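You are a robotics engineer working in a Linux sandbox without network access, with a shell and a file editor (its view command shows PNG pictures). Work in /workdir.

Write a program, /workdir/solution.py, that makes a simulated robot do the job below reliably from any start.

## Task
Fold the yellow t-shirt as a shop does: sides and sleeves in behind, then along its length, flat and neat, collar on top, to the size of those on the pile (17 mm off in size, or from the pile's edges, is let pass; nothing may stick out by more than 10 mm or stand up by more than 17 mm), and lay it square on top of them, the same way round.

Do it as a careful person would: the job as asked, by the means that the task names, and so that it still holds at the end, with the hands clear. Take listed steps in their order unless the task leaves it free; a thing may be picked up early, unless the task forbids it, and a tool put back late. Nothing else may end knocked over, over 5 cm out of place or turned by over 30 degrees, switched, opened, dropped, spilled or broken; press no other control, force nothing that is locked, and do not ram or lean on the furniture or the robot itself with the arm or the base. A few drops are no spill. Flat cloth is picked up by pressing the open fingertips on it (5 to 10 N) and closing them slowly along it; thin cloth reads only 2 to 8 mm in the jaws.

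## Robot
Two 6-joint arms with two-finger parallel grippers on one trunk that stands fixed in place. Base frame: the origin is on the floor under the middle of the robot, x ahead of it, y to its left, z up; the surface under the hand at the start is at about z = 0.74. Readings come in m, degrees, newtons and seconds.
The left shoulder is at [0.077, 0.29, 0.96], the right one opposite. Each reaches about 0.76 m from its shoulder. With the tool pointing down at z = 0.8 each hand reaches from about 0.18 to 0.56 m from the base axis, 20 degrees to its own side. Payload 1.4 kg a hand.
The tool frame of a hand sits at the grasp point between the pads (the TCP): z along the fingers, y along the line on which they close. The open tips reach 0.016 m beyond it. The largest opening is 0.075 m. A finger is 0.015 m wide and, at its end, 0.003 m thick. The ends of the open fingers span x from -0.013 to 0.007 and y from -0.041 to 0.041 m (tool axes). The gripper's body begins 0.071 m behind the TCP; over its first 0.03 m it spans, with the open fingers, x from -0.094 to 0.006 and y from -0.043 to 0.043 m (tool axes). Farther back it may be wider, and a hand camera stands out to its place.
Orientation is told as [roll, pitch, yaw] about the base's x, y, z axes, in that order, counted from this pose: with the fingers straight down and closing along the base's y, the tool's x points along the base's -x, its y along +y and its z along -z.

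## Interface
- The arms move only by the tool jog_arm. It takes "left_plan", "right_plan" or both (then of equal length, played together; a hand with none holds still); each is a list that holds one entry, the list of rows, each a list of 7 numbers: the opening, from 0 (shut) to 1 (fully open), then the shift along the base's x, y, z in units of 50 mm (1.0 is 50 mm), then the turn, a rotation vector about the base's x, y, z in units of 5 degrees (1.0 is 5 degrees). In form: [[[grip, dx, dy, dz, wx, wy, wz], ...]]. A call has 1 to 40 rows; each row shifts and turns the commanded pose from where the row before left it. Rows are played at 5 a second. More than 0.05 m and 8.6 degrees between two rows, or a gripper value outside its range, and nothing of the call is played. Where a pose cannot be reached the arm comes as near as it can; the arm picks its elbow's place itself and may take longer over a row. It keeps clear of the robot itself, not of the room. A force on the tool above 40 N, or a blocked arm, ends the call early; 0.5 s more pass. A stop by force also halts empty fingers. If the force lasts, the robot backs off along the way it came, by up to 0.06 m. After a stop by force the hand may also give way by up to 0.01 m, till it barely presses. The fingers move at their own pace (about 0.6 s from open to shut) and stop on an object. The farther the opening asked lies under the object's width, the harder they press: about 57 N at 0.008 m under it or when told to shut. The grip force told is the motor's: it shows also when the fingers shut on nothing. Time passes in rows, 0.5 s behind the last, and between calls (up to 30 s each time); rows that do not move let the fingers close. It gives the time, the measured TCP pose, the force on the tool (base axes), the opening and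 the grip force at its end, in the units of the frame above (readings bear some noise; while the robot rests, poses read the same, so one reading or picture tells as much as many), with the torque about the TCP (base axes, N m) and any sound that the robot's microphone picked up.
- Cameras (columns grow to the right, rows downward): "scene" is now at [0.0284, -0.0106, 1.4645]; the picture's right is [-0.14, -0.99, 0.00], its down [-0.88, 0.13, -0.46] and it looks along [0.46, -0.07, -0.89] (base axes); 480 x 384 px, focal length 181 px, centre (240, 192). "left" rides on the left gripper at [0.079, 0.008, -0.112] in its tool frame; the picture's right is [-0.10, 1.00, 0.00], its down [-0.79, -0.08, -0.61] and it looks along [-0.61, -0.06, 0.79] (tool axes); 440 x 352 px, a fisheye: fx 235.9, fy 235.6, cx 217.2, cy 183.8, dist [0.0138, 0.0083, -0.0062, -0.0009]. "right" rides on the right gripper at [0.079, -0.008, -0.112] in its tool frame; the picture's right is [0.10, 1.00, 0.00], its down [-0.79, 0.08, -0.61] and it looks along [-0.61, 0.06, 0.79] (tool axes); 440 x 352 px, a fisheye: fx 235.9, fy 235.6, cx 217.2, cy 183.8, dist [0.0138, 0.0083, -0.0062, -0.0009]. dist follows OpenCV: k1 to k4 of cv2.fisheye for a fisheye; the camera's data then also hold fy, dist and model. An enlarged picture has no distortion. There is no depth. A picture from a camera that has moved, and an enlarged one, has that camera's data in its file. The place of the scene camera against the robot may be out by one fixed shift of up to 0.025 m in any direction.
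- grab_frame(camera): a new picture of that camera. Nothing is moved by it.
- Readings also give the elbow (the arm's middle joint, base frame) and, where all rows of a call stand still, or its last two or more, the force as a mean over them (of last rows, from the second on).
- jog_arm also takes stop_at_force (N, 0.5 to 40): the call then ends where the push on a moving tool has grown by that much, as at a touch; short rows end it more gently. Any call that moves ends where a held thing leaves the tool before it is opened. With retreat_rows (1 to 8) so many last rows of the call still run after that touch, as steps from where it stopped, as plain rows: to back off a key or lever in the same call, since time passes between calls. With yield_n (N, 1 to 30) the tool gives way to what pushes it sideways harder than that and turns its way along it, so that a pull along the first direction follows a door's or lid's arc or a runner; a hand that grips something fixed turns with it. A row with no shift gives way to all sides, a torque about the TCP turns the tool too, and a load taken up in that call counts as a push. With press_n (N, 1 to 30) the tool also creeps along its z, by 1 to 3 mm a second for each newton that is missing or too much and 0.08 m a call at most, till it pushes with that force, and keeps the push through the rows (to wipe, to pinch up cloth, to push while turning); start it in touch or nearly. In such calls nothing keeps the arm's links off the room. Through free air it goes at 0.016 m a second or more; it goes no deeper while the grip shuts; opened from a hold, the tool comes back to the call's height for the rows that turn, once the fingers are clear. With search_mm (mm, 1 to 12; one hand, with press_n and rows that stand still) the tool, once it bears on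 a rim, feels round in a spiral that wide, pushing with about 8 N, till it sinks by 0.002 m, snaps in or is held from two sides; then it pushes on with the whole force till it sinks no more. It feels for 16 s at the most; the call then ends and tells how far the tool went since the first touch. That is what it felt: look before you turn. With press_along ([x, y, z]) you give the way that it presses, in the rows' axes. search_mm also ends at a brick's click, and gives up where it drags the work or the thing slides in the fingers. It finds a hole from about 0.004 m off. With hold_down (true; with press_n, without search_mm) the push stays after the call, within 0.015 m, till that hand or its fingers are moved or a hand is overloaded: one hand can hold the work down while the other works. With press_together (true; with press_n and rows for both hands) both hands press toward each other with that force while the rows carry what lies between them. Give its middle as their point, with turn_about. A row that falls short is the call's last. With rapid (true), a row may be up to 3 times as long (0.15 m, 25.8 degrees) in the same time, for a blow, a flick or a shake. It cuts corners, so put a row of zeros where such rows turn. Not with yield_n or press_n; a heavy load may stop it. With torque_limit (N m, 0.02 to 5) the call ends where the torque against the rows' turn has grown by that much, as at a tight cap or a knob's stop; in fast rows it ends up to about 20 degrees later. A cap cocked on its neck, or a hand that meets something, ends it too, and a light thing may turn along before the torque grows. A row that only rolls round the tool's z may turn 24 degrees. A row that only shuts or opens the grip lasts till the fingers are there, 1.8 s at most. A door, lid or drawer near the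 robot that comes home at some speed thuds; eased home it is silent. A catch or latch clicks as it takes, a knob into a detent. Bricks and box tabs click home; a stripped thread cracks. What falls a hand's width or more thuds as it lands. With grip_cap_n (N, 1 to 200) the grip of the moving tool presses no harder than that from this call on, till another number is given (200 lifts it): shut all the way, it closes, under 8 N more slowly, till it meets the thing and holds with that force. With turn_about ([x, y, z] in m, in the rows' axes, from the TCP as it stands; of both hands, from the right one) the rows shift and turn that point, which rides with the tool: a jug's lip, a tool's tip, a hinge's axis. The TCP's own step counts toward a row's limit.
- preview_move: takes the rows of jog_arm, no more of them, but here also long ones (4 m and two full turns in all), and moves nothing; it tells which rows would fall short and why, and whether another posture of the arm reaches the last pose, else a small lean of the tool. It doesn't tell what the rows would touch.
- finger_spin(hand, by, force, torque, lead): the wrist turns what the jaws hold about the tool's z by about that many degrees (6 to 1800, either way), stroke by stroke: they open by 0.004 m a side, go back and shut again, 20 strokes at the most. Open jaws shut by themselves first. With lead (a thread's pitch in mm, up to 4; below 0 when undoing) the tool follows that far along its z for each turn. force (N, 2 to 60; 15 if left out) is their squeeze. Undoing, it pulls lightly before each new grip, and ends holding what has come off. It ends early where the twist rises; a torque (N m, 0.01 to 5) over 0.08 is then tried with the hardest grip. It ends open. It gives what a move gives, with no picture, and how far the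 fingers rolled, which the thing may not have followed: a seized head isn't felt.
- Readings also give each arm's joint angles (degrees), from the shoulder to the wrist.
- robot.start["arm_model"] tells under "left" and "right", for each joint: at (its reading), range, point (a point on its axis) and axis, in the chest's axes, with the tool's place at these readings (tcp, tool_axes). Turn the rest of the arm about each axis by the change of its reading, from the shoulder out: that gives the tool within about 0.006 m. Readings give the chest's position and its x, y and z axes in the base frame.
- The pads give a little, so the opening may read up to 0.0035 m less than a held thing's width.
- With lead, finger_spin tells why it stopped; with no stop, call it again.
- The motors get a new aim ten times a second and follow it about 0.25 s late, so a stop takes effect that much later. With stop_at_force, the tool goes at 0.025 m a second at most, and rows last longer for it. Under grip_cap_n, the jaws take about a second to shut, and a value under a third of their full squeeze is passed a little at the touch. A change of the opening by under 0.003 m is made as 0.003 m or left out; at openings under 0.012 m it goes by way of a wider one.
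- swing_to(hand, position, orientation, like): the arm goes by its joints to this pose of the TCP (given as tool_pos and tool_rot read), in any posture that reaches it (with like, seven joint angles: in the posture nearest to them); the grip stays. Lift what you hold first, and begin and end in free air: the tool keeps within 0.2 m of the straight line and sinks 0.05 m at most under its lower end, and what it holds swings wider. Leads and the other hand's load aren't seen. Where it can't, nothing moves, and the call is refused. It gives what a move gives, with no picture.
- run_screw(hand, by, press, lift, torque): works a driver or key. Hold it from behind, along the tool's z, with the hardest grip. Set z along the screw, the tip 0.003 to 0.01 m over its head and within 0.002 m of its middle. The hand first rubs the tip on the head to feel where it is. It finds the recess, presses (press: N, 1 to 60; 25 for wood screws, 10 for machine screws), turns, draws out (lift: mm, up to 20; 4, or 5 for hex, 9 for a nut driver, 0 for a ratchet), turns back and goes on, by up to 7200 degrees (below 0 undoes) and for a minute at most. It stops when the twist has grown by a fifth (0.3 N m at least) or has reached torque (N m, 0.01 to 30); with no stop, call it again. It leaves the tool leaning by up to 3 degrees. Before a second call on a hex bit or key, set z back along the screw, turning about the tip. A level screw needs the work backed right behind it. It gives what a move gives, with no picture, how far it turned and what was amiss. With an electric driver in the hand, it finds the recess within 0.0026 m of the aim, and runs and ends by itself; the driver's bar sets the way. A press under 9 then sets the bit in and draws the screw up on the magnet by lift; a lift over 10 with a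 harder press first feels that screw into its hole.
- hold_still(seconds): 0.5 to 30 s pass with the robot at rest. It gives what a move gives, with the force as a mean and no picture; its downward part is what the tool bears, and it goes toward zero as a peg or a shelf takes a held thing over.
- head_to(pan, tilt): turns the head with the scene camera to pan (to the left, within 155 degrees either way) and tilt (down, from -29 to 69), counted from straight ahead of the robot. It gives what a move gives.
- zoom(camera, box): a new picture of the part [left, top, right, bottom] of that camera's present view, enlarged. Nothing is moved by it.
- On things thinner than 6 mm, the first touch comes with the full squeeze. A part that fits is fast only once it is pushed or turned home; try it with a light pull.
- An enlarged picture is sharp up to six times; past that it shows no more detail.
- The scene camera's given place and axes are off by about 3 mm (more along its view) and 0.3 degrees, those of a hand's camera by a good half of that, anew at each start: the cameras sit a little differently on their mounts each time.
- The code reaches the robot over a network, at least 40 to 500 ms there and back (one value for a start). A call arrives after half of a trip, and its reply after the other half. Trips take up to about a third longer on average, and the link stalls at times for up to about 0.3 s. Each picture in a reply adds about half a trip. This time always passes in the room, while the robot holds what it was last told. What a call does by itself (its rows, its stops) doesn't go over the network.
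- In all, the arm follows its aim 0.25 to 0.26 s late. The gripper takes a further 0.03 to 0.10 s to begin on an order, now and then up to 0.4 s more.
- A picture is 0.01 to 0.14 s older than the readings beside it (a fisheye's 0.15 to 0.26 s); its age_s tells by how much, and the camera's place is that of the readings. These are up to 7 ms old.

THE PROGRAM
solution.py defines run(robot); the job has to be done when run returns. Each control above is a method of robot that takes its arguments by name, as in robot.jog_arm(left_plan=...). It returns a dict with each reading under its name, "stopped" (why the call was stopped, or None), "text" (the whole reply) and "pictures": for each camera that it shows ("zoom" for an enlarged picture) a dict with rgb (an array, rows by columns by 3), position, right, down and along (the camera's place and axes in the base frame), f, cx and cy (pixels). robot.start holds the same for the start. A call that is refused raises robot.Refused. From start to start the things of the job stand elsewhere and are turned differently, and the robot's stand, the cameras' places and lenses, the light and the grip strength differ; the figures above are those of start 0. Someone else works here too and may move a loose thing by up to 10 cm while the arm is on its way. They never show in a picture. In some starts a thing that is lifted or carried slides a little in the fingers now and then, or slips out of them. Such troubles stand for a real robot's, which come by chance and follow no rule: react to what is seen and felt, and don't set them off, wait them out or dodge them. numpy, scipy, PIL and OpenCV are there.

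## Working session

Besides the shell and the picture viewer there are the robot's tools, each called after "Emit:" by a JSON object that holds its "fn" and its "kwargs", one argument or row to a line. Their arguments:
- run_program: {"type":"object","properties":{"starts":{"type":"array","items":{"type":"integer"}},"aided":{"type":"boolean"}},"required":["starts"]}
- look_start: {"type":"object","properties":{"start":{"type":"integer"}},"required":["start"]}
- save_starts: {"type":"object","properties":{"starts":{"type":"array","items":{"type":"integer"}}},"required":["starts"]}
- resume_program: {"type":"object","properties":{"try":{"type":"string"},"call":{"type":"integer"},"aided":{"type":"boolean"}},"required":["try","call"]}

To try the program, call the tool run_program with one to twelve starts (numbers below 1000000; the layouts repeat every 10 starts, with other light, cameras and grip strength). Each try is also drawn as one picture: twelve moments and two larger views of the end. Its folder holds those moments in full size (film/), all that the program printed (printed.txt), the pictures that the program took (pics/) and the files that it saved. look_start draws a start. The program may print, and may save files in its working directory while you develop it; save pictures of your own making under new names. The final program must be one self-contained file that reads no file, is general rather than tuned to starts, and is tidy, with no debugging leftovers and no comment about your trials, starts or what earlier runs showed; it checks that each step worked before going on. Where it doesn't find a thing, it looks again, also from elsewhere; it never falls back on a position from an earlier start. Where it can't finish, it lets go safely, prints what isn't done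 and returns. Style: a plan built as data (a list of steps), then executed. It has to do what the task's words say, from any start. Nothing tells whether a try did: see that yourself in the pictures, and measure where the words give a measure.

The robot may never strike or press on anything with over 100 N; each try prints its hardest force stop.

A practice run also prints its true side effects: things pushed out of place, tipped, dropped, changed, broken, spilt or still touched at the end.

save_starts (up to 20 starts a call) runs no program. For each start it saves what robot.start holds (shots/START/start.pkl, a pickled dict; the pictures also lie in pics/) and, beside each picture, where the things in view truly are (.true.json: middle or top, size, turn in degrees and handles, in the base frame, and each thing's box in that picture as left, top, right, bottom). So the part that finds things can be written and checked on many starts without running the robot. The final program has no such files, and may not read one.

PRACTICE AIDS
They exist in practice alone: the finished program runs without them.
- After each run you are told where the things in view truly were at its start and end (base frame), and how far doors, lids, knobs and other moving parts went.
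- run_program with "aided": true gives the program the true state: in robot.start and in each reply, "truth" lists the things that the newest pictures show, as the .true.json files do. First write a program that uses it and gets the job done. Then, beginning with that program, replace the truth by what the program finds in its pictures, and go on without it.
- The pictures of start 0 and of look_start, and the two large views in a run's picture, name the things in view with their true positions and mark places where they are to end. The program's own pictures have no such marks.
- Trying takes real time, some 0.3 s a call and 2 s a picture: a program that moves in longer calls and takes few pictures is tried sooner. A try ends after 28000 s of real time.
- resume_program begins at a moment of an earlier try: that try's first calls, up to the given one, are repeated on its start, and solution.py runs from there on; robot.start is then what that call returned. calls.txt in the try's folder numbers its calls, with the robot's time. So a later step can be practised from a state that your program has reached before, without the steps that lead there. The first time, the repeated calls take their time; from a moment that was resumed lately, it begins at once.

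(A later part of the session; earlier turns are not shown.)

```bash
cd /workdir; cat dev/parts/f_job.py
```

```text
# ---------------------------------------------------------------------------------------------
# The job

PILE_TOP = TABLE + 0.045
BOARD_HALF, BOARD_GYRATION = 0.11, 0.09
K = dict(hem_u=0.022, gap=dict(left=0.05, right=0.045), hem_inset=0.036, sleeve=(0.352, 0.176), side_roll=(0, 0), side_allow=(0.008, 0.02),
         side_z=0.014, side_arc=0.8, side_extra=0.01, taper=0.012,
         phi=35, phi_end=35, end_u=0.402, end_side=0.03, end_roll=25, end_z=0.022, end_pitch=33, end_dip=7, end_gap=0.052, end_arc=0.75, hem_at=0.44, end_pull=0.0,
         lay_inset=0.03, lay_side=0.028, lay_pitch=32, lay_bite=0.016, lay_z=0.032, lay_high=0.065, lay_roll=20,
         lay_dip=6, lay_pull=0.004, lay_gap=0.05, lay_twist=1.0, push_gap=0.06)


class Grip(NamedTuple):
    """A pinch: the inner finger stays near its spot while the outer one closes in from a heading."""
    spot: np.ndarray
    outwards: float
    yaw: float
    pitch: float = 0.0
    dip: float = 0.0        # how far the jaws tilt, so that the outer finger stands lower
    gap: float = 0.045
    push: float = 6.0

    @property
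    def roll_sign(self):
        """The sign of a roll that leans the wrist away from the outer finger."""
        return np.sign(wrapped(self.outwards - self.yaw))

    def pose(self, gap, z):
        out, up = max(gap / 2, 0.002) * unit(self.dip)
        return Pose(*self.spot + out * unit(self.outwards), z + up, self.yaw, self.pitch, -self.roll_sign * self.dip, gap, self.push)

    def firmer(self):
        return self._replace(spot=self.spot - 0.004 * unit(self.outwards), gap=self.gap + 0.008, push=self.push + 1)


class Job:
    """What is known of the shirt and the pile, and what can be done with them."""

    def __init__(self, robot):
        self.body = Body(robot)
        self.shirt = self.pile = None
        self.hoped = None       # the shirt as it will be if the fold that is under way comes off
        self.home = None        # the pile as it stood, while it is away from there
        self.laid = False

    # Looking

    def look_at_shirt(self):
        shirts = [shirt for shirt in (self.hoped, self.shirt) if shirt]
        if self.laid:
            _, outline = self.body.survey(deep_yellow, PILE_TOP + 0.022)
        else:
            _, outline = self.body.survey(yellow, TABLE + (0.003, 0.006, 0.009, 0.018)[len(shirts[0].creases)])
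        likelier = min(shirts, key=lambda shirt: abs(len(shirt.samples()) * 1e-4 - outline.area))
        self.shirt, _ = likelier.placed(outline, 60).fitted(outline)
        self.hoped = None
        return self.shirt

    def look_at_pile(self):
        _, outline = self.body.survey(*((deep_yellow, PILE_TOP + 0.022) if self.laid else (green, PILE_TOP)))
        guess = Shirt(np.zeros(2), 0.0, {"left": (0.095, 0.095), "right": (0.095, 0.095), "end": (MIDDLE, MIDDLE)})
        self.pile, _ = guess.placed(outline, 80).fitted(outline)
        return self.pile

    def find_things(self):
        """Find the flat shirt, whose pattern also gives the camera's true height, and the pile."""
        picture, outline = self.body.survey(yellow, TABLE + 0.003)
        self.shirt, rise = Shirt(np.zeros(2), 0.0).placed(outline, 180).fitted(outline, picture["position"])
        self.body.camera_rise += rise
        self.look_at_shirt()
        self.look_at_pile()

    # Handling cloth

    def rub(self, paths):
        """Lead shut hands along paths with their tips pressed lightly on the shirt."""
        self.body.hover({hand: path[0] for hand, path in paths.items()}, self.shirt.outline, 0.025 + 3 * (self.shirt.outline.level - TABLE))
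        waypoints = {}
        for hand, path in paths.items():
            first, last = path[0].but(push=0), path[-1].but(push=0)
            waypoints[hand] = [first.moved(up=0.016), first.moved(up=0.007), first, *path, path[-1], last, last.moved(up=0.02), last.moved(up=0.06)]
        self.body.move(waypoints)

    def pinch(self, grips, z=TABLE + 0.002):
        """Pinch up the cloth; a hand that misses tries again. Returns the poses in which the hands hold it."""
        body = self.body
        body.hover({hand: grip.pose(grip.gap, z) for hand, grip in grips.items()}, self.shirt.outline,
                   0.03 + 0.002 * max(grip.pitch for grip in grips.values()))
        empty = grips
        for _ in range(3):
            waypoints = {}
            for hand, grip in empty.items():
                opened, shut = grip.pose(grip.gap, z), grip.pose(0, z)
                touching = opened.but(push=0)
                waypoints[hand] = [*(touching.moved(up=up) for up in (0.03, 0.016, 0.008, 0.002)), *between(touching, opened, 3),
                                   *between(opened, shut, 6), shut, shut]
            body.move(waypoints)
            empty = {hand: grip.firmer() for hand, grip in empty.items() if not body.holds(hand)}
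            if not empty:
                return {hand: Pose(*body.tip(hand)[:2], z + 0.002, *body.pose(hand)[3:6]) for hand in grips}
            body.move({hand: [body.pose(hand).but(push=0).moved(up=0.025), grip.pose(grip.gap, z + 0.025).but(push=0)]
                       for hand, grip in empty.items()})
        raise Trouble(f"the {' and '.join(empty)} hand caught no cloth")

    def carry(self, paths):
        """Carry pinched cloth along paths. If that goes wrong, take back what is still held."""
        body = self.body
        try:
            body.move(paths)
            if not all(map(body.holds, paths)):
                raise Trouble("the cloth slipped from a hand")
        except Trouble:
            reached = np.argmin(sum(np.linalg.norm(np.array(path)[:, :3] - body.tip(hand), axis=1) for hand, path in paths.items()))
            if any(map(body.holds, paths)):
                body.move({hand: [pose.moved(up=0 if body.holds(hand) else 0.03) for pose in path[reached::-1]] for hand, path in paths.items()})
            raise

    def let_go(self, away):
        """Open the jaws a little and draw the fingers out along the cloth."""
        waypoints = {}
        for hand, heading in away.items():
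            pose = self.body.pose(hand).but(gap=0.018)
            waypoints[hand] = [pose, pose, pose, pose.moved(0.015 * unit(heading), 0.003),
                               pose.moved(0.03 * unit(heading), 0.015), pose.moved(0.035 * unit(heading), 0.06)]
        self.body.move(waypoints)

    def clear_hands(self):
        """Open the jaws where they are and take the hands out of the way."""
        poses = {hand: self.body.pose(hand) for hand in HANDS}
        self.body.move({hand: [pose.but(gap=max(pose.gap, 0.018), push=0)] * 3 for hand, pose in poses.items()})
        self.body.park()

    def recover(self):
        """After a trouble, clear the hands and see how things lie now."""
        self.clear_hands()
        if self.shirt and self.pile:
            before = np.array([self.shirt.middle, self.pile.middle])
            after = np.array([self.look_at_shirt().middle, (self.pile if self.laid else self.look_at_pile()).middle])
            self.body.wary = np.abs(after - before).max() > 0.008

    # Steps

    def slide(self, centre, heading, holds, via=None, stretch=0.0):
        """Slide and turn the shirt under shut hands. A hold is (u, v, first yaw, last yaw, pitch)."""
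        body, start = self.body, self.shirt
        twist = heading - start.axis if len(holds) > 1 else 0.0
        lag, share = 7 * np.clip(twist / 30, -1, 1), min(1, abs(twist) / 60)
        goal = body.place(*centre)
        stops = [[*start.middle, 0], [*goal, twist + lag], [*goal, twist]]
        if via and share == 1:
            stops.insert(1, [*body.place(*via), 0.45 * twist])
        states = [np.array(stops[0])]
        for a, b in zip(np.array(stops), np.array(stops[1:])):
            count = 1 + int(max(np.linalg.norm((b - a)[:2]) / 0.025, abs(b - a)[2] / 6.5))
            states += list(np.linspace(a, b, count + 1)[1:])
        level = TABLE + (0.012 if "end" in start.creases else 0.003)
        paths = {}
        for hand, (u, v, first, last, pitch) in holds.items():
            arm = start.at(u, v + start.across(u)) - start.middle
            paths[hand] = [Pose(*(state[:2] + turn("z", np.radians(state[2]))[:2, :2] @ arm * (1 + stretch * min(k, 2) / 2)),
                                level, last + share * (first - last) * (1 - k / (len(states) - 1)), pitch, push=3.0)
                           for k, state in enumerate(states)]
        self.rub(paths)
        self.shirt = replace(start, heading=start.heading + twist, centre=start.centre + goal - start.middle)
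        self.look_at_shirt()

    def smooth(self):
        """Stroke out a ruck, along the side that has become the shorter."""
        shirt = self.shirt
        u, v = shirt.local(shirt.outline.points).T
        sign = min(1, -1, key=lambda sign: np.ptp(u[np.abs(sign * v - 0.12) < 0.02]))
        paths = {}
        for hand, u in ("left", 0.345), ("right", 0.085):
            pose = Pose(*shirt.at(u, 0.11 * sign), TABLE + 0.003, -60 * HANDS[hand], push=3.0)
            paths[hand] = [pose, *between(pose, pose.moved(0.025 * HANDS[hand] * unit(shirt.heading)), 6)]
        self.rub(paths)
        self.look_at_shirt()

    def crease(self):
        """Where a side's crease belongs, at the hem and at the shoulder. The hem is folded narrower, as it spreads later."""
        return (self.pile.width + K["side_extra"] - np.array([K["taper"], 0])) / 2

    def fold_side(self, side):
        """Fold a side with its sleeve over onto the back; the right hand takes the hem, the left the sleeve."""
        shirt, sign = self.shirt, HANDS[side]
        if side in shirt.creases:
            raise Trouble(f"the {side} side cannot be folded again")
        outwards = shirt.heading + 90 * sign
        spots = {"right": (K["hem_u"], BODY_HALF - K["hem_inset"]), "left": K["sleeve"]}
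        places = {hand: shirt.at(u, sign * v) for hand, (u, v) in spots.items()}
        places["right"] = shirt.outline.inset(places["right"], shirt.heading + 180, K["hem_u"])
        places["right"] = shirt.outline.inset(places["right"], outwards, K["hem_inset"])
        grips = {hand: Grip(place, outwards, shirt.heading - 90 - 90 * HANDS[hand], gap=K["gap"][hand])
                 for hand, place in places.items()}
        held = self.pinch(grips)
        crease = self.crease()
        for other in shirt.creases.values():
            crease += np.clip(crease - other, -0.008, 0.008)
        self.hoped = replace(shirt, creases={**shirt.creases, side: crease})
        inwards = outwards + 180 + sign * heading_of([SHOULDER, crease[1] - crease[0]])
        paths = {}
        for i, (hand, (u, v)) in enumerate(spots.items()):
            travel = 2 * (v - self.hoped.half_width(side, u)) - K["side_allow"][i]
            end = held[hand].moved(travel * unit(inwards)).but(
                z=TABLE + K["side_z"] + 0.004 * (i + (i + 1) * len(shirt.creases)), roll=grips[hand].roll_sign * K["side_roll"][i])
            paths[hand] = arc(held[hand], end, K["side_arc"] * travel / 2, K.get("side_rows", 12))
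        self.carry(paths)
        self.let_go({hand: inwards for hand in grips})
        self.look_at_shirt()

    def fold_length(self):
        """Fold the shoulders, which lie towards the robot, over to the hem; the collar comes to lie on top."""
        shirt = self.shirt
        if "end" in shirt.creases:
            raise Trouble("the shirt cannot be folded along its length again")
        grips = {}
        for hand, side in ("left", "right"), ("right", "left"):
            sign = HANDS[hand]
            spot = shirt.at(K["end_u"], HANDS[side] * (shirt.half_width(side, K["end_u"]) - K["end_side"]))
            heading = shirt.axis - sign * K["phi"]
            grips[hand] = Grip(shirt.outline.inset(spot, shirt.axis - 90 * sign, K["end_side"]), heading,
                               wrapped(heading + 90 * sign), K["end_pitch"], K["end_dip"], K["end_gap"])
        held = self.pinch(grips, TABLE + 0.004)
        shirt = self.shirt = shirt.followed(self.body.close_up(yellow, shirt.outline.level, shirt.samples())[1], 0.2)
        axis, crease = shirt.axis - 180, K["hem_at"] / 2
        self.hoped = replace(shirt, heading=shirt.heading - 180,
                             creases={"left": shirt.creases["right"], "right": shirt.creases["left"], "end": (crease, crease)})
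        paths = {}
        for hand, pose in held.items():
            sign = HANDS[hand]
            travel = 2 * (shirt.at(crease, shirt.across(crease)) - pose.xy) @ unit(axis)
            end = Pose(*pose.xy + travel * unit(axis) + K["end_pull"] * sign * unit(axis + 90), TABLE + K["end_z"],
                       axis - sign * (90 - K["phi_end"]), K["end_pitch"], -sign * K["end_roll"])
            paths[hand] = [pose.moved(up=0.008), *arc(pose.moved(up=0.015), end, K["end_arc"] * travel / 2, 18)]
        self.carry(paths)
        self.let_go({hand: axis + sign * K["phi_end"] for hand, sign in HANDS.items()})
        self.look_at_shirt()

    def station(self, goal):
        """The middle and the heading of the pile at a goal (x, y, heading), or with no goal where it first stood."""
        return (self.body.place(*goal[:2]), goal[2]) if goal else (self.home.middle, self.home.axis)

    def push_pile(self, goal=None):
        """Push the pile's board by a long edge with the open right hand, along an arc towards a goal."""
        pile = self.look_at_pile()
        self.home = self.home or pile
        middle, heading = self.station(goal)
        twist, square = heading - pile.axis, (heading + pile.axis) / 2
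        along, across = np.array([unit(square), unit(square + 90)]) @ (middle - pile.middle)
        side, along = np.sign(across), np.clip(along, -0.4 * abs(across), 0.4 * abs(across))
        chord = along * unit(square) + across * unit(square + 90)
        edge = -side * (BOARD_HALF + 0.004)
        contact = np.clip((BOARD_GYRATION ** 2 * np.radians(twist) + edge * along) / across, -0.08, 0.08) + 0.004

        def fingers(part, clear=0.0):
            swing = np.radians(twist) / 2
            way = part * np.sinc(part * swing / np.pi) / np.sinc(swing / np.pi)
            now = pile.axis + part * twist
            xy = pile.middle + way * turn("z", (part - 1) * swing)[:2, :2] @ chord + contact * unit(now) + (edge - side * clear) * unit(now + 90)
            return self.body.arms["right"].level(Pose(*xy, TABLE + 0.002, now - 90 * side, -10, gap=K["push_gap"]), 2 if self.laid else 20)

        before = fingers(0, 0.028)
        self.body.hover({"right": before}, None if self.laid else pile.outline, 0.1)
        path = [fingers(part) for part in np.linspace(0, 1, 3 + int(np.linalg.norm(chord) / 0.012))]
        self.body.move({"right": [*(before.moved(up=up) for up in (0.03, 0.015, 0.006, 0)), fingers(0, 0.018), fingers(0, 0.009),
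                                  *path, path[-1], fingers(1, 0.02), fingers(1, 0.025).moved(up=0.1)]})
        self.look_at_pile()

    def miss_on_pile(self, hands):
        """How far short of the pile's collar the held shirt's collar lies, and how far the shirt is turned against the pile."""
        pile = self.pile
        _, outline = self.body.close_up(deep_yellow, PILE_TOP + 0.025, np.vstack([pile.samples(), pile.samples() + 0.05 * unit(pile.axis)]))
        axes = np.array([unit(pile.axis), unit(pile.axis + 90)])
        along, across = axes @ (outline.points - pile.middle).T
        collar = np.percentile(along, 98) if len(along) else 0.0
        sides = across[np.abs(collar - along - 0.06) < 0.025]
        if len(sides) < 50:
            raise Trouble("the shirt did not come up on the pile")
        self.miss = collar, np.percentile(sides, [15, 85]), axes @ (hands - pile.middle)
        return collar, np.percentile(sides, [15, 85]).mean()

    def lay_on_pile(self):
        """Pull the packet by its fold up over the pile's far edge, and along until it lies square on top."""
        if self.laid:
            raise Trouble("the shirt cannot be laid again")
        pile, shirt = self.look_at_pile(), self.look_at_shirt()
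        outwards = shirt.axis + 180
        grips = {}
        for hand, sign in HANDS.items():
            u = shirt.end(sign * 0.07) + K["lay_inset"]
            spot = shirt.at(u, sign * (shirt.half_width(hand, u) - K["lay_side"]))
            spot = shirt.outline.inset(shirt.outline.inset(spot, outwards, K["lay_inset"]), shirt.axis + 90 * sign, K["lay_side"])
            grips[hand] = Grip(spot, outwards, shirt.axis - 90 * sign, K["lay_pitch"], K["lay_dip"], K["lay_gap"])
        held = self.pinch(grips, TABLE + 0.004)
        across = {hand: (pose.xy - shirt.middle) @ unit(shirt.axis + 90) + K["lay_pull"] * HANDS[hand] for hand, pose in held.items()}

        def over(hand, along, up, twist=0.0):
            """The pose of a hand with the grips' line that far along the pile from its middle."""
            xy = pile.middle + along * unit(pile.axis) + across[hand] * unit(pile.axis + twist + 90)
            return Pose(*xy, PILE_TOP + up, pile.axis + twist - 90 * HANDS[hand], K["lay_pitch"], K["lay_roll"] * HANDS[hand])

        last = K["lay_bite"] - shirt.length / 2
        paths = {}
        for hand, pose in held.items():
            rim, short = over(hand, pile.length / 2 + 0.01, K["lay_high"]), over(hand, last + 0.04, K["lay_z"] + 0.01)
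            paths[hand] = [pose.moved(up=0.01), *between(pose.moved(up=0.02), rim.towards(pose, 0.6).but(z=rim.z - 0.02), 4),
                           *between(rim.towards(pose, 0.6).but(z=rim.z - 0.02), rim, 3), *between(rim, short, 16)]
        self.carry(paths)
        collar, aside = self.miss_on_pile(np.mean([self.body.tip(hand)[:2] for hand in HANDS], axis=0))
        rest = (collar + last + 0.04 - K["lay_bite"]) / 2
        twist = np.clip(-np.degrees(aside / 0.15), -6, 6) * K["lay_twist"]
        self.carry({hand: between(self.body.pose(hand), over(hand, last + 0.04 - rest, K["lay_z"], twist), 6) for hand in HANDS})
        self.laid = True
        self.let_go({hand: pile.axis + 180 for hand in HANDS})
        self.look_at_shirt()

    # Checks: each tells what is still wrong, if anything

    def not_found(self):
        if not (self.shirt and self.pile):
            return "the shirt and the pile are not both found"
        if max(self.shirt.misfit(), self.pile.misfit()) > 0.005:
            return "the shirt or the pile does not look as it should"

    def not_slid(self, centre, heading, **_):
        if np.linalg.norm(self.shirt.middle - self.body.place(*centre)) > 0.03 or abs(self.shirt.axis - heading) > 9:
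            return "the shirt does not lie where it is needed"

    def not_smooth(self):
        if self.shirt.misfit() > 0.003:
            return "the shirt is rucked"

    def side_not_folded(self, side):
        if side not in self.shirt.creases:
            return f"the {side} side is not folded"
        if np.abs(self.shirt.creases[side] - self.crease()).max() > 0.018 or self.shirt.misfit() > 0.004:
            return f"the {side} side is folded askew"

    def length_not_folded(self):
        if "end" not in self.shirt.creases:
            return "the shirt is not folded along its length"
        if abs(self.shirt.length - self.pile.length) > 0.025 or self.shirt.misfit() > 0.005:
            return "the shirt is folded askew along its length"

    def not_pushed(self, goal=None):
        if goal or self.home:
            middle, heading = self.station(goal)
            if np.linalg.norm(self.pile.middle - middle) > 0.035 or abs(self.pile.axis - heading) > 15:
                return "the pile does not stand where it should"

    def not_laid(self):
        if not self.laid:
            return "the shirt is not on the pile"
        if np.linalg.norm(self.shirt.middle - self.pile.middle) > 0.017:
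            return "the shirt does not lie square on the pile"


# ---------------------------------------------------------------------------------------------
# The plan

class Step(NamedTuple):
    what: str
    action: Callable
    fault: Callable
    settings: dict = {}


PLAN = [
    Step("find the shirt and the pile", Job.find_things, Job.not_found),
    Step("turn the shirt across the table", Job.slide, Job.not_slid,
         dict(centre=(0.47, 0.07), heading=90, via=(0.465, 0.12), holds={"left": (0.3, 0.11, -55, 35, 0), "right": (0.09, -0.1, -30, 60, 0)})),
    Step("smooth the shirt", Job.smooth, Job.not_smooth),
    Step("fold the near side in", Job.fold_side, Job.side_not_folded, dict(side="left")),
    Step("draw the shirt nearer", Job.slide, Job.not_slid,
         dict(centre=(0.335, 0.06), heading=90, holds={"left": (0.405, 0.03, -90, -90, 0), "right": (0.04, 0.05, 90, 90, 0)})),
    Step("fold the far side in", Job.fold_side, Job.side_not_folded, dict(side="right")),
    Step("turn the collar towards the robot", Job.slide, Job.not_slid,
         dict(centre=(0.445, 0.0), heading=180, via=(0.4, 0.05), stretch=0.015, holds={"left": (0.41, 0, -115, -80, 20), "right": (0.055, 0, 0, 70, 0)})),
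    Step("fold the shoulders over to the hem", Job.fold_length, Job.length_not_folded),
    Step("make room for the pile", Job.slide, Job.not_slid,
         dict(centre=(0.655, 0.0), heading=0, holds={"left": (0.31, 0.06, -60, -60, 32), "right": (0.31, -0.06, 60, 60, 32)})),
    Step("push the pile half way to the shirt", Job.push_pile, Job.not_pushed, dict(goal=(0.395, -0.22, 22))),
    Step("push the pile in front of the shirt", Job.push_pile, Job.not_pushed, dict(goal=(0.36, 0.0, 0))),
    Step("pull the shirt onto the pile", Job.lay_on_pile, Job.not_laid),
    Step("push the pile half way back", Job.push_pile, Job.not_pushed, dict(goal=(0.41, -0.22, 22))),
    Step("push the pile back into its place", Job.push_pile, Job.not_pushed),
]
TRIES = 4


def carry_out(job, step):
    """Do a step until its check finds no fault. Returns the fault that remains, if any."""
    job.body.wary = True
    for _ in range(TRIES):
        if not step.fault(job, **step.settings):
            break
        try:
            step.action(job, **step.settings)
        except Trouble as trouble:
            print(f"While trying to {step.what}: {trouble}.")
            job.recover()
    return step.fault(job, **step.settings)


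def run(robot):
    job = Job(robot)
    left = list(PLAN)
    try:
        while left:
            fault = carry_out(job, left[0])
            if fault:
                print(f"Giving up: {fault}.")
                if not carry_out(job, PLAN[-1]) and job.home:
                    left.remove(PLAN[-1])
                break
            left.pop(0)
    except Trouble as trouble:
        print(f"Giving up: {trouble}.")
    print("Not done: " + "; ".join(step.what for step in left) if left else "The shirt lies folded on the pile.")
```

```bash
cd /workdir; cat dev/parts/a_head.py dev/parts/b_arm.py dev/parts/c_see.py
```

```text
"""Fold the yellow t-shirt as a shop does and lay it square on the pile.

Lengths are in metres and angles in degrees, unless a name says otherwise. Headings count from
straight ahead to the left. On a shirt, u runs from the hem to the collar and v to the left of that.
"""
from dataclasses import dataclass, field, replace
from typing import Callable, NamedTuple

import cv2
import numpy as np
from scipy.ndimage import map_coordinates
from scipy.optimize import brentq, least_squares
from scipy.spatial.transform import Rotation

TABLE = 0.74
HANDS = {"left": 1, "right": -1}


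class Trouble(Exception):
    """A step did not go as it should."""


def unit(heading):
    return np.array([np.cos(np.radians(heading)), np.sin(np.radians(heading))])


def heading_of(vector):
    return float(np.degrees(np.arctan2(vector[1], vector[0])))


def wrapped(angle):
    return (angle + 180) % 360 - 180


def turn(axis, radians):
    """Rotation matrix about the x, y or z axis."""
    c, s = np.cos(radians), np.sin(radians)
    return np.array({"x": [[1, 0, 0], [0, c, -s], [0, s, c]],
                     "y": [[c, 0, s], [0, 1, 0], [-s, 0, c]],
                     "z": [[c, -s, 0], [s, c, 0], [0, 0, 1]]}[axis])


# ---------------------------------------------------------------------------------------------
# The arms

UPPER_ARM = 0.264
FOREARM = np.array([0.245, 0.0, 0.06])
WRIST = 0.074
TIP_TO_WRIST = np.array([0.044, 0.0, 0.1824])
TIP_TO_TCP = np.array([0.0, 0.0, 0.016])
EASY_STRETCH = 0.506                                    # shoulder to wrist, elbow still bent
EASY_WRIST = np.radians(-7)
EASY_TWIST = np.radians(112)
JOINT_STIFFNESS = np.array([80, 80, 80, 10, 10, 10.0])  # N m per radian
JOINT_FRICTION = np.radians([0.2, 0.85, 0.55, 0.55, 0.55, 0.45])
FULL_GAP = 0.075


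class Pose(NamedTuple):
    """The point between the fingertips, the hand's attitude, the jaw gap and the downward push.

    At yaw 0 the jaws close along y and the hand camera is on the robot's side. Pitch leans the
    wrist towards the camera, about the closing line; roll leans it along that line.
    """
    x: float
    y: float
    z: float
    yaw: float = 0.0
    pitch: float = 0.0
    roll: float = 0.0
    gap: float = 0.0
    push: float = 0.0

    @property
    def xy(self):
        return np.array(self[:2])

    @property
    def attitude(self):
        yaw, pitch, roll = np.radians(self[3:6])
        return turn("z", yaw) @ turn("x", roll) @ turn("y", -pitch)

    def but(self, **changes):
        return self._replace(**changes)

    def moved(self, shift=(0, 0), up=0.0):
        return self._replace(x=self.x + shift[0], y=self.y + shift[1], z=self.z + up)

    def towards(self, other, part):
        return Pose(*(np.array(self) * (1 - part) + np.array(other) * part))


def between(start, end, count):
    """Poses at even steps from just after start to end."""
    return [start.towards(end, (k + 1) / count) for k in range(count)]


def arc(start, end, height, count):
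    """Poses along half an ellipse from just after start to end."""
    angles = np.linspace(0, np.pi, count + 1)[1:]
    return [start.towards(end, (1 - np.cos(a)) / 2).moved(up=height * np.sin(a)) for a in angles]


class Arm:
    """Kinematics of one arm, and the pose that it was last told to take."""

    def __init__(self, name, readings):
        self.name, self.sign = name, HANDS[name]
        self.shoulder = np.array([0.06, 0.3 * self.sign, 0.96])
        self.origin = np.zeros(2)           # the robot's origin as the scene camera sees it
        self.joint_error = np.zeros(6)      # true joint angles less their readings
        self.leftover = np.zeros(6)         # the tip's shift and turn that these two do not explain
        self.restart(readings)

    @property
    def offset(self):
        return np.r_[self.origin, 0] + self.leftover[:3]

    def forward(self, q):
        """Tip, attitude and Jacobian (shift, then turn) at the joint angles q."""
        a = turn("z", q[0])
        b = a @ turn("y", q[1])
        c = b @ turn("y", q[2])
        d = c @ turn("y", q[3])
        e = d @ turn("x", q[4])
        attitude = e @ turn("z", q[5])
        points = self.shoulder + np.cumsum(
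            [np.zeros(3), 0.02 * a[:, 0], UPPER_ARM * b[:, 2], c @ FOREARM, -WRIST * d[:, 2], np.zeros(3)], axis=0)
        axes = np.array([a[:, 2], a[:, 1], a[:, 1], a[:, 1], d[:, 0], e[:, 2]])
        tip = points[-1] - attitude @ TIP_TO_WRIST
        return tip, attitude, np.vstack([np.cross(axes, tip - points).T, axes.T])

    def inverse(self, tip, attitude):
        """Joint angles for a pose, and how far it strains the arm beyond its easy reach."""
        wrist = tip + attitude @ TIP_TO_WRIST - self.shoulder
        swing = np.arctan2(wrist[1], wrist[0])
        m = turn("z", -swing) @ attitude
        pitch = np.arctan2(m[0, 2], m[2, 2])
        out = np.hypot(wrist[0], wrist[1]) - 0.02 + WRIST * np.sin(pitch)
        up = wrist[2] + WRIST * np.cos(pitch)
        stretch, fore = np.hypot(out, up), np.linalg.norm(FOREARM)
        bend = np.arccos(np.clip((stretch ** 2 - UPPER_ARM ** 2 - fore ** 2) / (2 * UPPER_ARM * fore), -1, 1))
        shoulder = np.arctan2(out, up) - np.arctan2(fore * np.sin(bend), UPPER_ARM + fore * np.cos(bend))
        elbow = bend - np.arctan2(FOREARM[0], FOREARM[2])
        q = [swing, shoulder, elbow, pitch - shoulder - elbow, -np.arcsin(m[1, 2]), np.arctan2(m[1, 0], m[1, 1])]
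        return np.array(q), max(stretch - EASY_STRETCH, 0.1 * (q[3] - EASY_WRIST))

    def reach(self, tip, attitude):
        """Joint angles for a pose; the fingers lean outwards and twist as far as it takes to reach it."""
        swing = turn("z", np.arctan2(*(tip - self.shoulder)[1::-1]))

        def leaning(lean):
            return self.inverse(tip, swing @ turn("y", -lean) @ swing.T @ attitude)

        def strain(lean):
            return leaning(lean)[1]

        for _ in range(6):
            lean = next((lean for lean in np.arange(0, 1.4, 0.05) if strain(lean) <= 0), None)
            if lean is None:
                break
            q, _ = leaning(lean and brentq(strain, lean - 0.05, lean, xtol=1e-4))
            excess = q[5] - np.clip(q[5], -EASY_TWIST, EASY_TWIST)
            if abs(excess) < 0.005:
                return q
            attitude = attitude @ turn("z", -excess)
        raise Trouble(f"the {self.name} hand cannot reach {np.round(tip, 2)}")

    def level(self, pose, limit):
        """A pose pitched on towards a limit until the arm reaches it with no other lean."""
        for pitch in np.linspace(pose.pitch, limit, 60):
            if self.inverse(np.array(pose[:3]) - self.offset, pose.but(pitch=pitch).attitude)[1] <= 0:
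                break
        return pose.but(pitch=pitch)

    def read(self, readings):
        """Tip and attitude as the motors tell them."""
        attitude = Rotation.from_euler("xyz", readings[self.name + "_tool_rot"], degrees=True).as_matrix()
        return np.array(readings[self.name + "_tool_pos"]) - attitude @ TIP_TO_TCP, attitude

    def tip(self, readings):
        """Where the tip truly is, as far as its errors are known."""
        q, _ = self.inverse(*self.read(readings))
        return self.forward(q + self.joint_error)[0] + self.offset

    def restart(self, readings):
        """Take the measured pose as the commanded one, as the robot does after a stop."""
        tip, attitude = self.read(readings)
        self.told = tip + attitude @ TIP_TO_TCP, attitude
        self.q, self.slip = self.inverse(tip, attitude)[0], np.zeros(6)
        yaw, roll, pitch = Rotation.from_matrix(attitude).as_euler("ZXY", degrees=True)
        shut = readings[self.name + "_grasp_force"] > 5
        self.pose = Pose(*self.tip(readings), yaw, -pitch, roll, 0.0 if shut else readings[self.name + "_opening"])

    def row(self, pose):
        """The jog row to a pose. It aims beyond it by what the soft joints give under friction and push."""
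        unturn = Rotation.from_rotvec(-self.leftover[3:]).as_matrix()
        q = self.reach(np.array(pose[:3]) - self.offset, unturn @ pose.attitude) - self.joint_error
        self.slip = np.clip(self.slip + (q - self.q) / np.radians(0.4), -1, 1)
        self.q, self.pose = q, pose
        give = -pose.push * self.forward(q)[2][2] / JOINT_STIFFNESS
        tip, attitude, _ = self.forward(q + JOINT_FRICTION * self.slip + give)
        tcp = tip + attitude @ TIP_TO_TCP
        spin = Rotation.from_matrix(attitude @ self.told[1].T).as_rotvec(degrees=True)
        row = np.r_[np.clip(pose.gap / FULL_GAP, 0, 1), (tcp - self.told[0]) / 0.05, spin / 5]
        self.told = tcp, attitude
        return row


# ---------------------------------------------------------------------------------------------
# Pictures

def yellow(r, g, b):
    """Above zero where a pixel shows the yellow shirt; it pales in bright light."""
    return np.minimum((0.34 + 0.0015 * np.maximum(g, 75)) * g - b, np.minimum(r - 0.92 * g, g - 0.55 * r)) - 2


def deep_yellow(r, g, b):
    """Like yellow, but strict enough to leave out the wooden board under the pile."""
    return yellow(r, g, b + 0.08 * g)


def green(r, g, b):
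    """Above zero where a pixel shows the top shirt of the pile."""
    return np.minimum(0.8 * g - r, 0.8 * g - b) - 2


def pixels_of(picture, points):
    """Where points appear in a picture without distortion."""
    rays = points - picture["position"]
    depth = rays @ picture["along"]
    return np.stack([picture["cx"] + picture["f"] * (rays @ picture["right"]) / depth,
                     picture["cy"] + picture["f"] * (rays @ picture["down"]) / depth], axis=-1)


def rays_of(picture, pixels):
    """Directions in which a fisheye camera sees pixels."""
    plane = (pixels + 0.5 - [picture["cx"], picture["cy"]]) / [picture["f"], picture["fy"]]
    radius = angle = np.linalg.norm(plane, axis=1) + 1e-9
    for _ in range(5):
        angle = radius / np.polyval([*picture["dist"][::-1], 1], angle ** 2)
    local = np.column_stack([plane * (np.sin(angle) / radius)[:, None], np.cos(angle)])
    return local @ np.array([picture["right"], picture["down"], picture["along"]])


def score_of(rgb, colour):
    return colour(*cv2.split(cv2.GaussianBlur(rgb.astype(np.float32), (0, 0), 0.7)))


def largest_patches(mask, count=1):
    """The largest connected patches of a mask, with their holes filled."""
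    mask = cv2.medianBlur(mask.astype(np.uint8), 5)
    contours, _ = cv2.findContours(mask, cv2.RETR_EXTERNAL, cv2.CHAIN_APPROX_NONE)
    patches = np.zeros_like(mask)
    for contour in sorted(contours, key=cv2.contourArea)[-count:]:
        cv2.drawContours(patches, [contour], 0, 1, cv2.FILLED)
    return patches


def border_of(patch):
    """The points (column, row) between the pixels of a patch and those beside it."""
    across = np.argwhere(patch[:, 1:] != patch[:, :-1])[:, ::-1] + [0.5, 0]
    down = np.argwhere(patch[1:] != patch[:-1])[:, ::-1] + [0, 0.5]
    return np.vstack([across, down])


class Outline:
    """The largest patch of a colour in a scene picture, seen from above on a level plane."""

    def __init__(self, picture, colour, low, high, level, cell):
        self.low, self.level, self.cell, self.colour = np.array(low), level, cell, colour
        x, y = np.meshgrid(np.arange(low[0], high[0], cell), np.arange(low[1], high[1], cell))
        pixels = (pixels_of(picture, np.dstack([x, y, np.full_like(x, level)])) - 0.5).astype(np.float32)
        self.rgb = cv2.remap(picture["rgb"], pixels, None, cv2.INTER_LINEAR)
        self.patch = largest_patches(score_of(self.rgb, colour) > 0)
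        self.area = self.patch.sum() * cell ** 2
        self.points = self.low + cell * border_of(self.patch)
        inside, outside = (cv2.distanceTransform(m, cv2.DIST_L2, cv2.DIST_MASK_PRECISE)
                           for m in (self.patch, 1 - self.patch))
        self.field = cell * (outside - inside + self.patch - 0.5)

    def distance(self, points):
        """How far points lie outside the patch."""
        return map_coordinates(self.field, ((points - self.low) / self.cell).T[::-1], order=1, mode="nearest")

    def inset(self, point, heading, depth):
        """A point moved along a heading so that the edge lies that deep ahead of it."""
        ways = np.arange(-0.02, depth + 0.03, 0.0005)
        beyond = np.flatnonzero(self.distance(point + ways[:, None] * unit(heading)) > 0)
        return point + (ways[beyond[0]] - depth) * unit(heading) if len(beyond) else point


# ---------------------------------------------------------------------------------------------
# The shirts

HALF_PATTERN = np.array([(0, 0.1665), (0.264, 0.167), (0.2485, 0.205), (0.338, 0.26), (0.346, 0.255), (0.409, 0.141),
                         (0.441, 0.064), (0.452, 0.053), (0.439, 0.033), (0.4345, 0.0)])
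PATTERN = np.vstack([HALF_PATTERN, HALF_PATTERN[-2::-1] * [1, -1]])
BODY_HALF, SHOULDER, COLLAR = 0.1665, 0.43, 0.452
MIDDLE = COLLAR / 2


def outside_polygon(polygon, points):
    """How far points lie outside a polygon."""
    edges = np.roll(polygon, -1, axis=0) - polygon
    rays = points[:, None] - polygon
    along = np.clip((rays * edges).sum(2) / (edges * edges).sum(1), 0, 1)
    distance = np.linalg.norm(rays - along[..., None] * edges, axis=2).min(1)
    spans = (rays[..., 1] < 0) != (rays[..., 1] < edges[:, 1])
    before = (rays[..., 1] * edges[:, 0] - rays[..., 0] * edges[:, 1]) * edges[:, 1] > 0
    return np.where((spans & before).sum(1) % 2, -distance, distance)


def best_fit(misses, guess):
    """The values near a guess that make most misses small."""
    for loss, scale in ("soft_l1", 0.005), ("cauchy", 0.002):
        guess = least_squares(misses, guess, loss=loss, f_scale=scale, max_nfev=15, xtol=1e-4).x
    return guess


@dataclass
class Shirt:
    """Where a shirt lies, and where its creases are.

    The creases "left" and "right" hold their distance from the middle line at the hem and at the
    shoulder; the crease "end" holds its u at the left and at the right.
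    """
    centre: np.ndarray
    heading: float
    creases: dict = field(default_factory=dict)
    outline: Outline = None

    def at(self, u, v):
        return self.centre + (u - MIDDLE) * unit(self.heading) + v * unit(self.heading + 90)

    def local(self, points):
        return (points - self.centre) @ np.array([unit(self.heading), unit(self.heading + 90)]).T + [MIDDLE, 0]

    def half_width(self, side, u):
        hem, shoulder = self.creases.get(side, (BODY_HALF, BODY_HALF))
        return hem + (shoulder - hem) * u / SHOULDER

    def end(self, v):
        left, right = self.creases.get("end", (0, 0))
        return (left + right) / 2 + (left - right) * v / 0.19

    def across(self, u):
        """The v of the middle between the two side creases."""
        return (self.half_width("left", u) - self.half_width("right", u)) / 2 if len(self.creases) > 1 else 0.0

    @property
    def axis(self):
        """The heading of the line midway between the sides."""
        return self.heading + heading_of([SHOULDER, self.across(SHOULDER) - self.across(0)])

    @property
    def length(self):
        return COLLAR - self.end(0)

    @property
    def width(self):
        return sum(self.half_width(side, COLLAR - self.length / 2) for side in HANDS)

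    @property
    def middle(self):
        u = COLLAR - self.length / 2
        return self.at(u, self.across(u))

    def distance(self, points):
        """How far points lie outside the shirt as it should look with these creases."""
        local = self.local(points)
        u, v = local.T
        distances = [outside_polygon(PATTERN, local), self.end(v) - u]
        distances += [sign * v - self.half_width(side, u) for side, sign in HANDS.items() if side in self.creases]
        return np.max(distances, axis=0)

    def samples(self):
        """Points of the shirt, one for each square centimetre."""
        grid = self.centre + np.mgrid[-0.36:0.36:0.01, -0.36:0.36:0.01].reshape(2, -1).T
        return grid[self.distance(grid) < 0]

    def misfit(self):
        """How far the outline that was seen lies from the one that these creases give, on average."""
        return np.abs(self.distance(self.outline.points)).mean()

    def placed(self, outline, span):
        """This shirt, laid roughly on an outline and turned by up to span degrees."""
        u, v = self.local(self.samples()).mean(0)
        weight = outline.low + outline.cell * np.argwhere(outline.patch).mean(0)[::-1]
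        points = outline.points[::max(1, len(outline.points) // 100)]
        shirts = [replace(self, heading=self.heading + twist) for twist in range(-span, span + 1, 5)]
        shirts = [replace(shirt, centre=shirt.centre + weight - shirt.at(u, v)) for shirt in shirts]
        return min(shirts, key=lambda shirt: np.abs(shirt.distance(points)).mean())

    def fitted(self, outline, camera=None):
        """This shirt, moved onto an outline. With the camera's place, also how much higher that truly is."""
        points = outline.points[::max(1, len(outline.points) // 300)]

        def shirt(x):
            return Shirt(x[:2], 100 * x[2], dict(zip(self.creases, x[4:].reshape(-1, 2))), outline)

        def misses(x):
            seen = points if camera is None else points + (points - camera[:2]) * x[3] / (camera[2] - outline.level)
            return np.r_[shirt(x).distance(seen), 0.02 * (x - guess)[3:]]

        guess = np.r_[self.centre, self.heading / 100, 0, np.ravel(list(self.creases.values()))]
        best = best_fit(misses, guess)
        return shirt(best), best[3]

    def followed(self, outline, below):
        """This shirt, moved as a whole onto the part of an outline that lies below some u."""
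        points = outline.points[self.local(outline.points)[:, 0] < below]
        if len(points) < 200:
            raise Trouble("too little of the shirt is to be seen")

        def shirt(x):
            return replace(self, centre=x[:2], heading=100 * x[2], outline=outline)

        return shirt(best_fit(lambda x: shirt(x).distance(points[::5]), np.r_[self.centre, self.heading / 100]))
```

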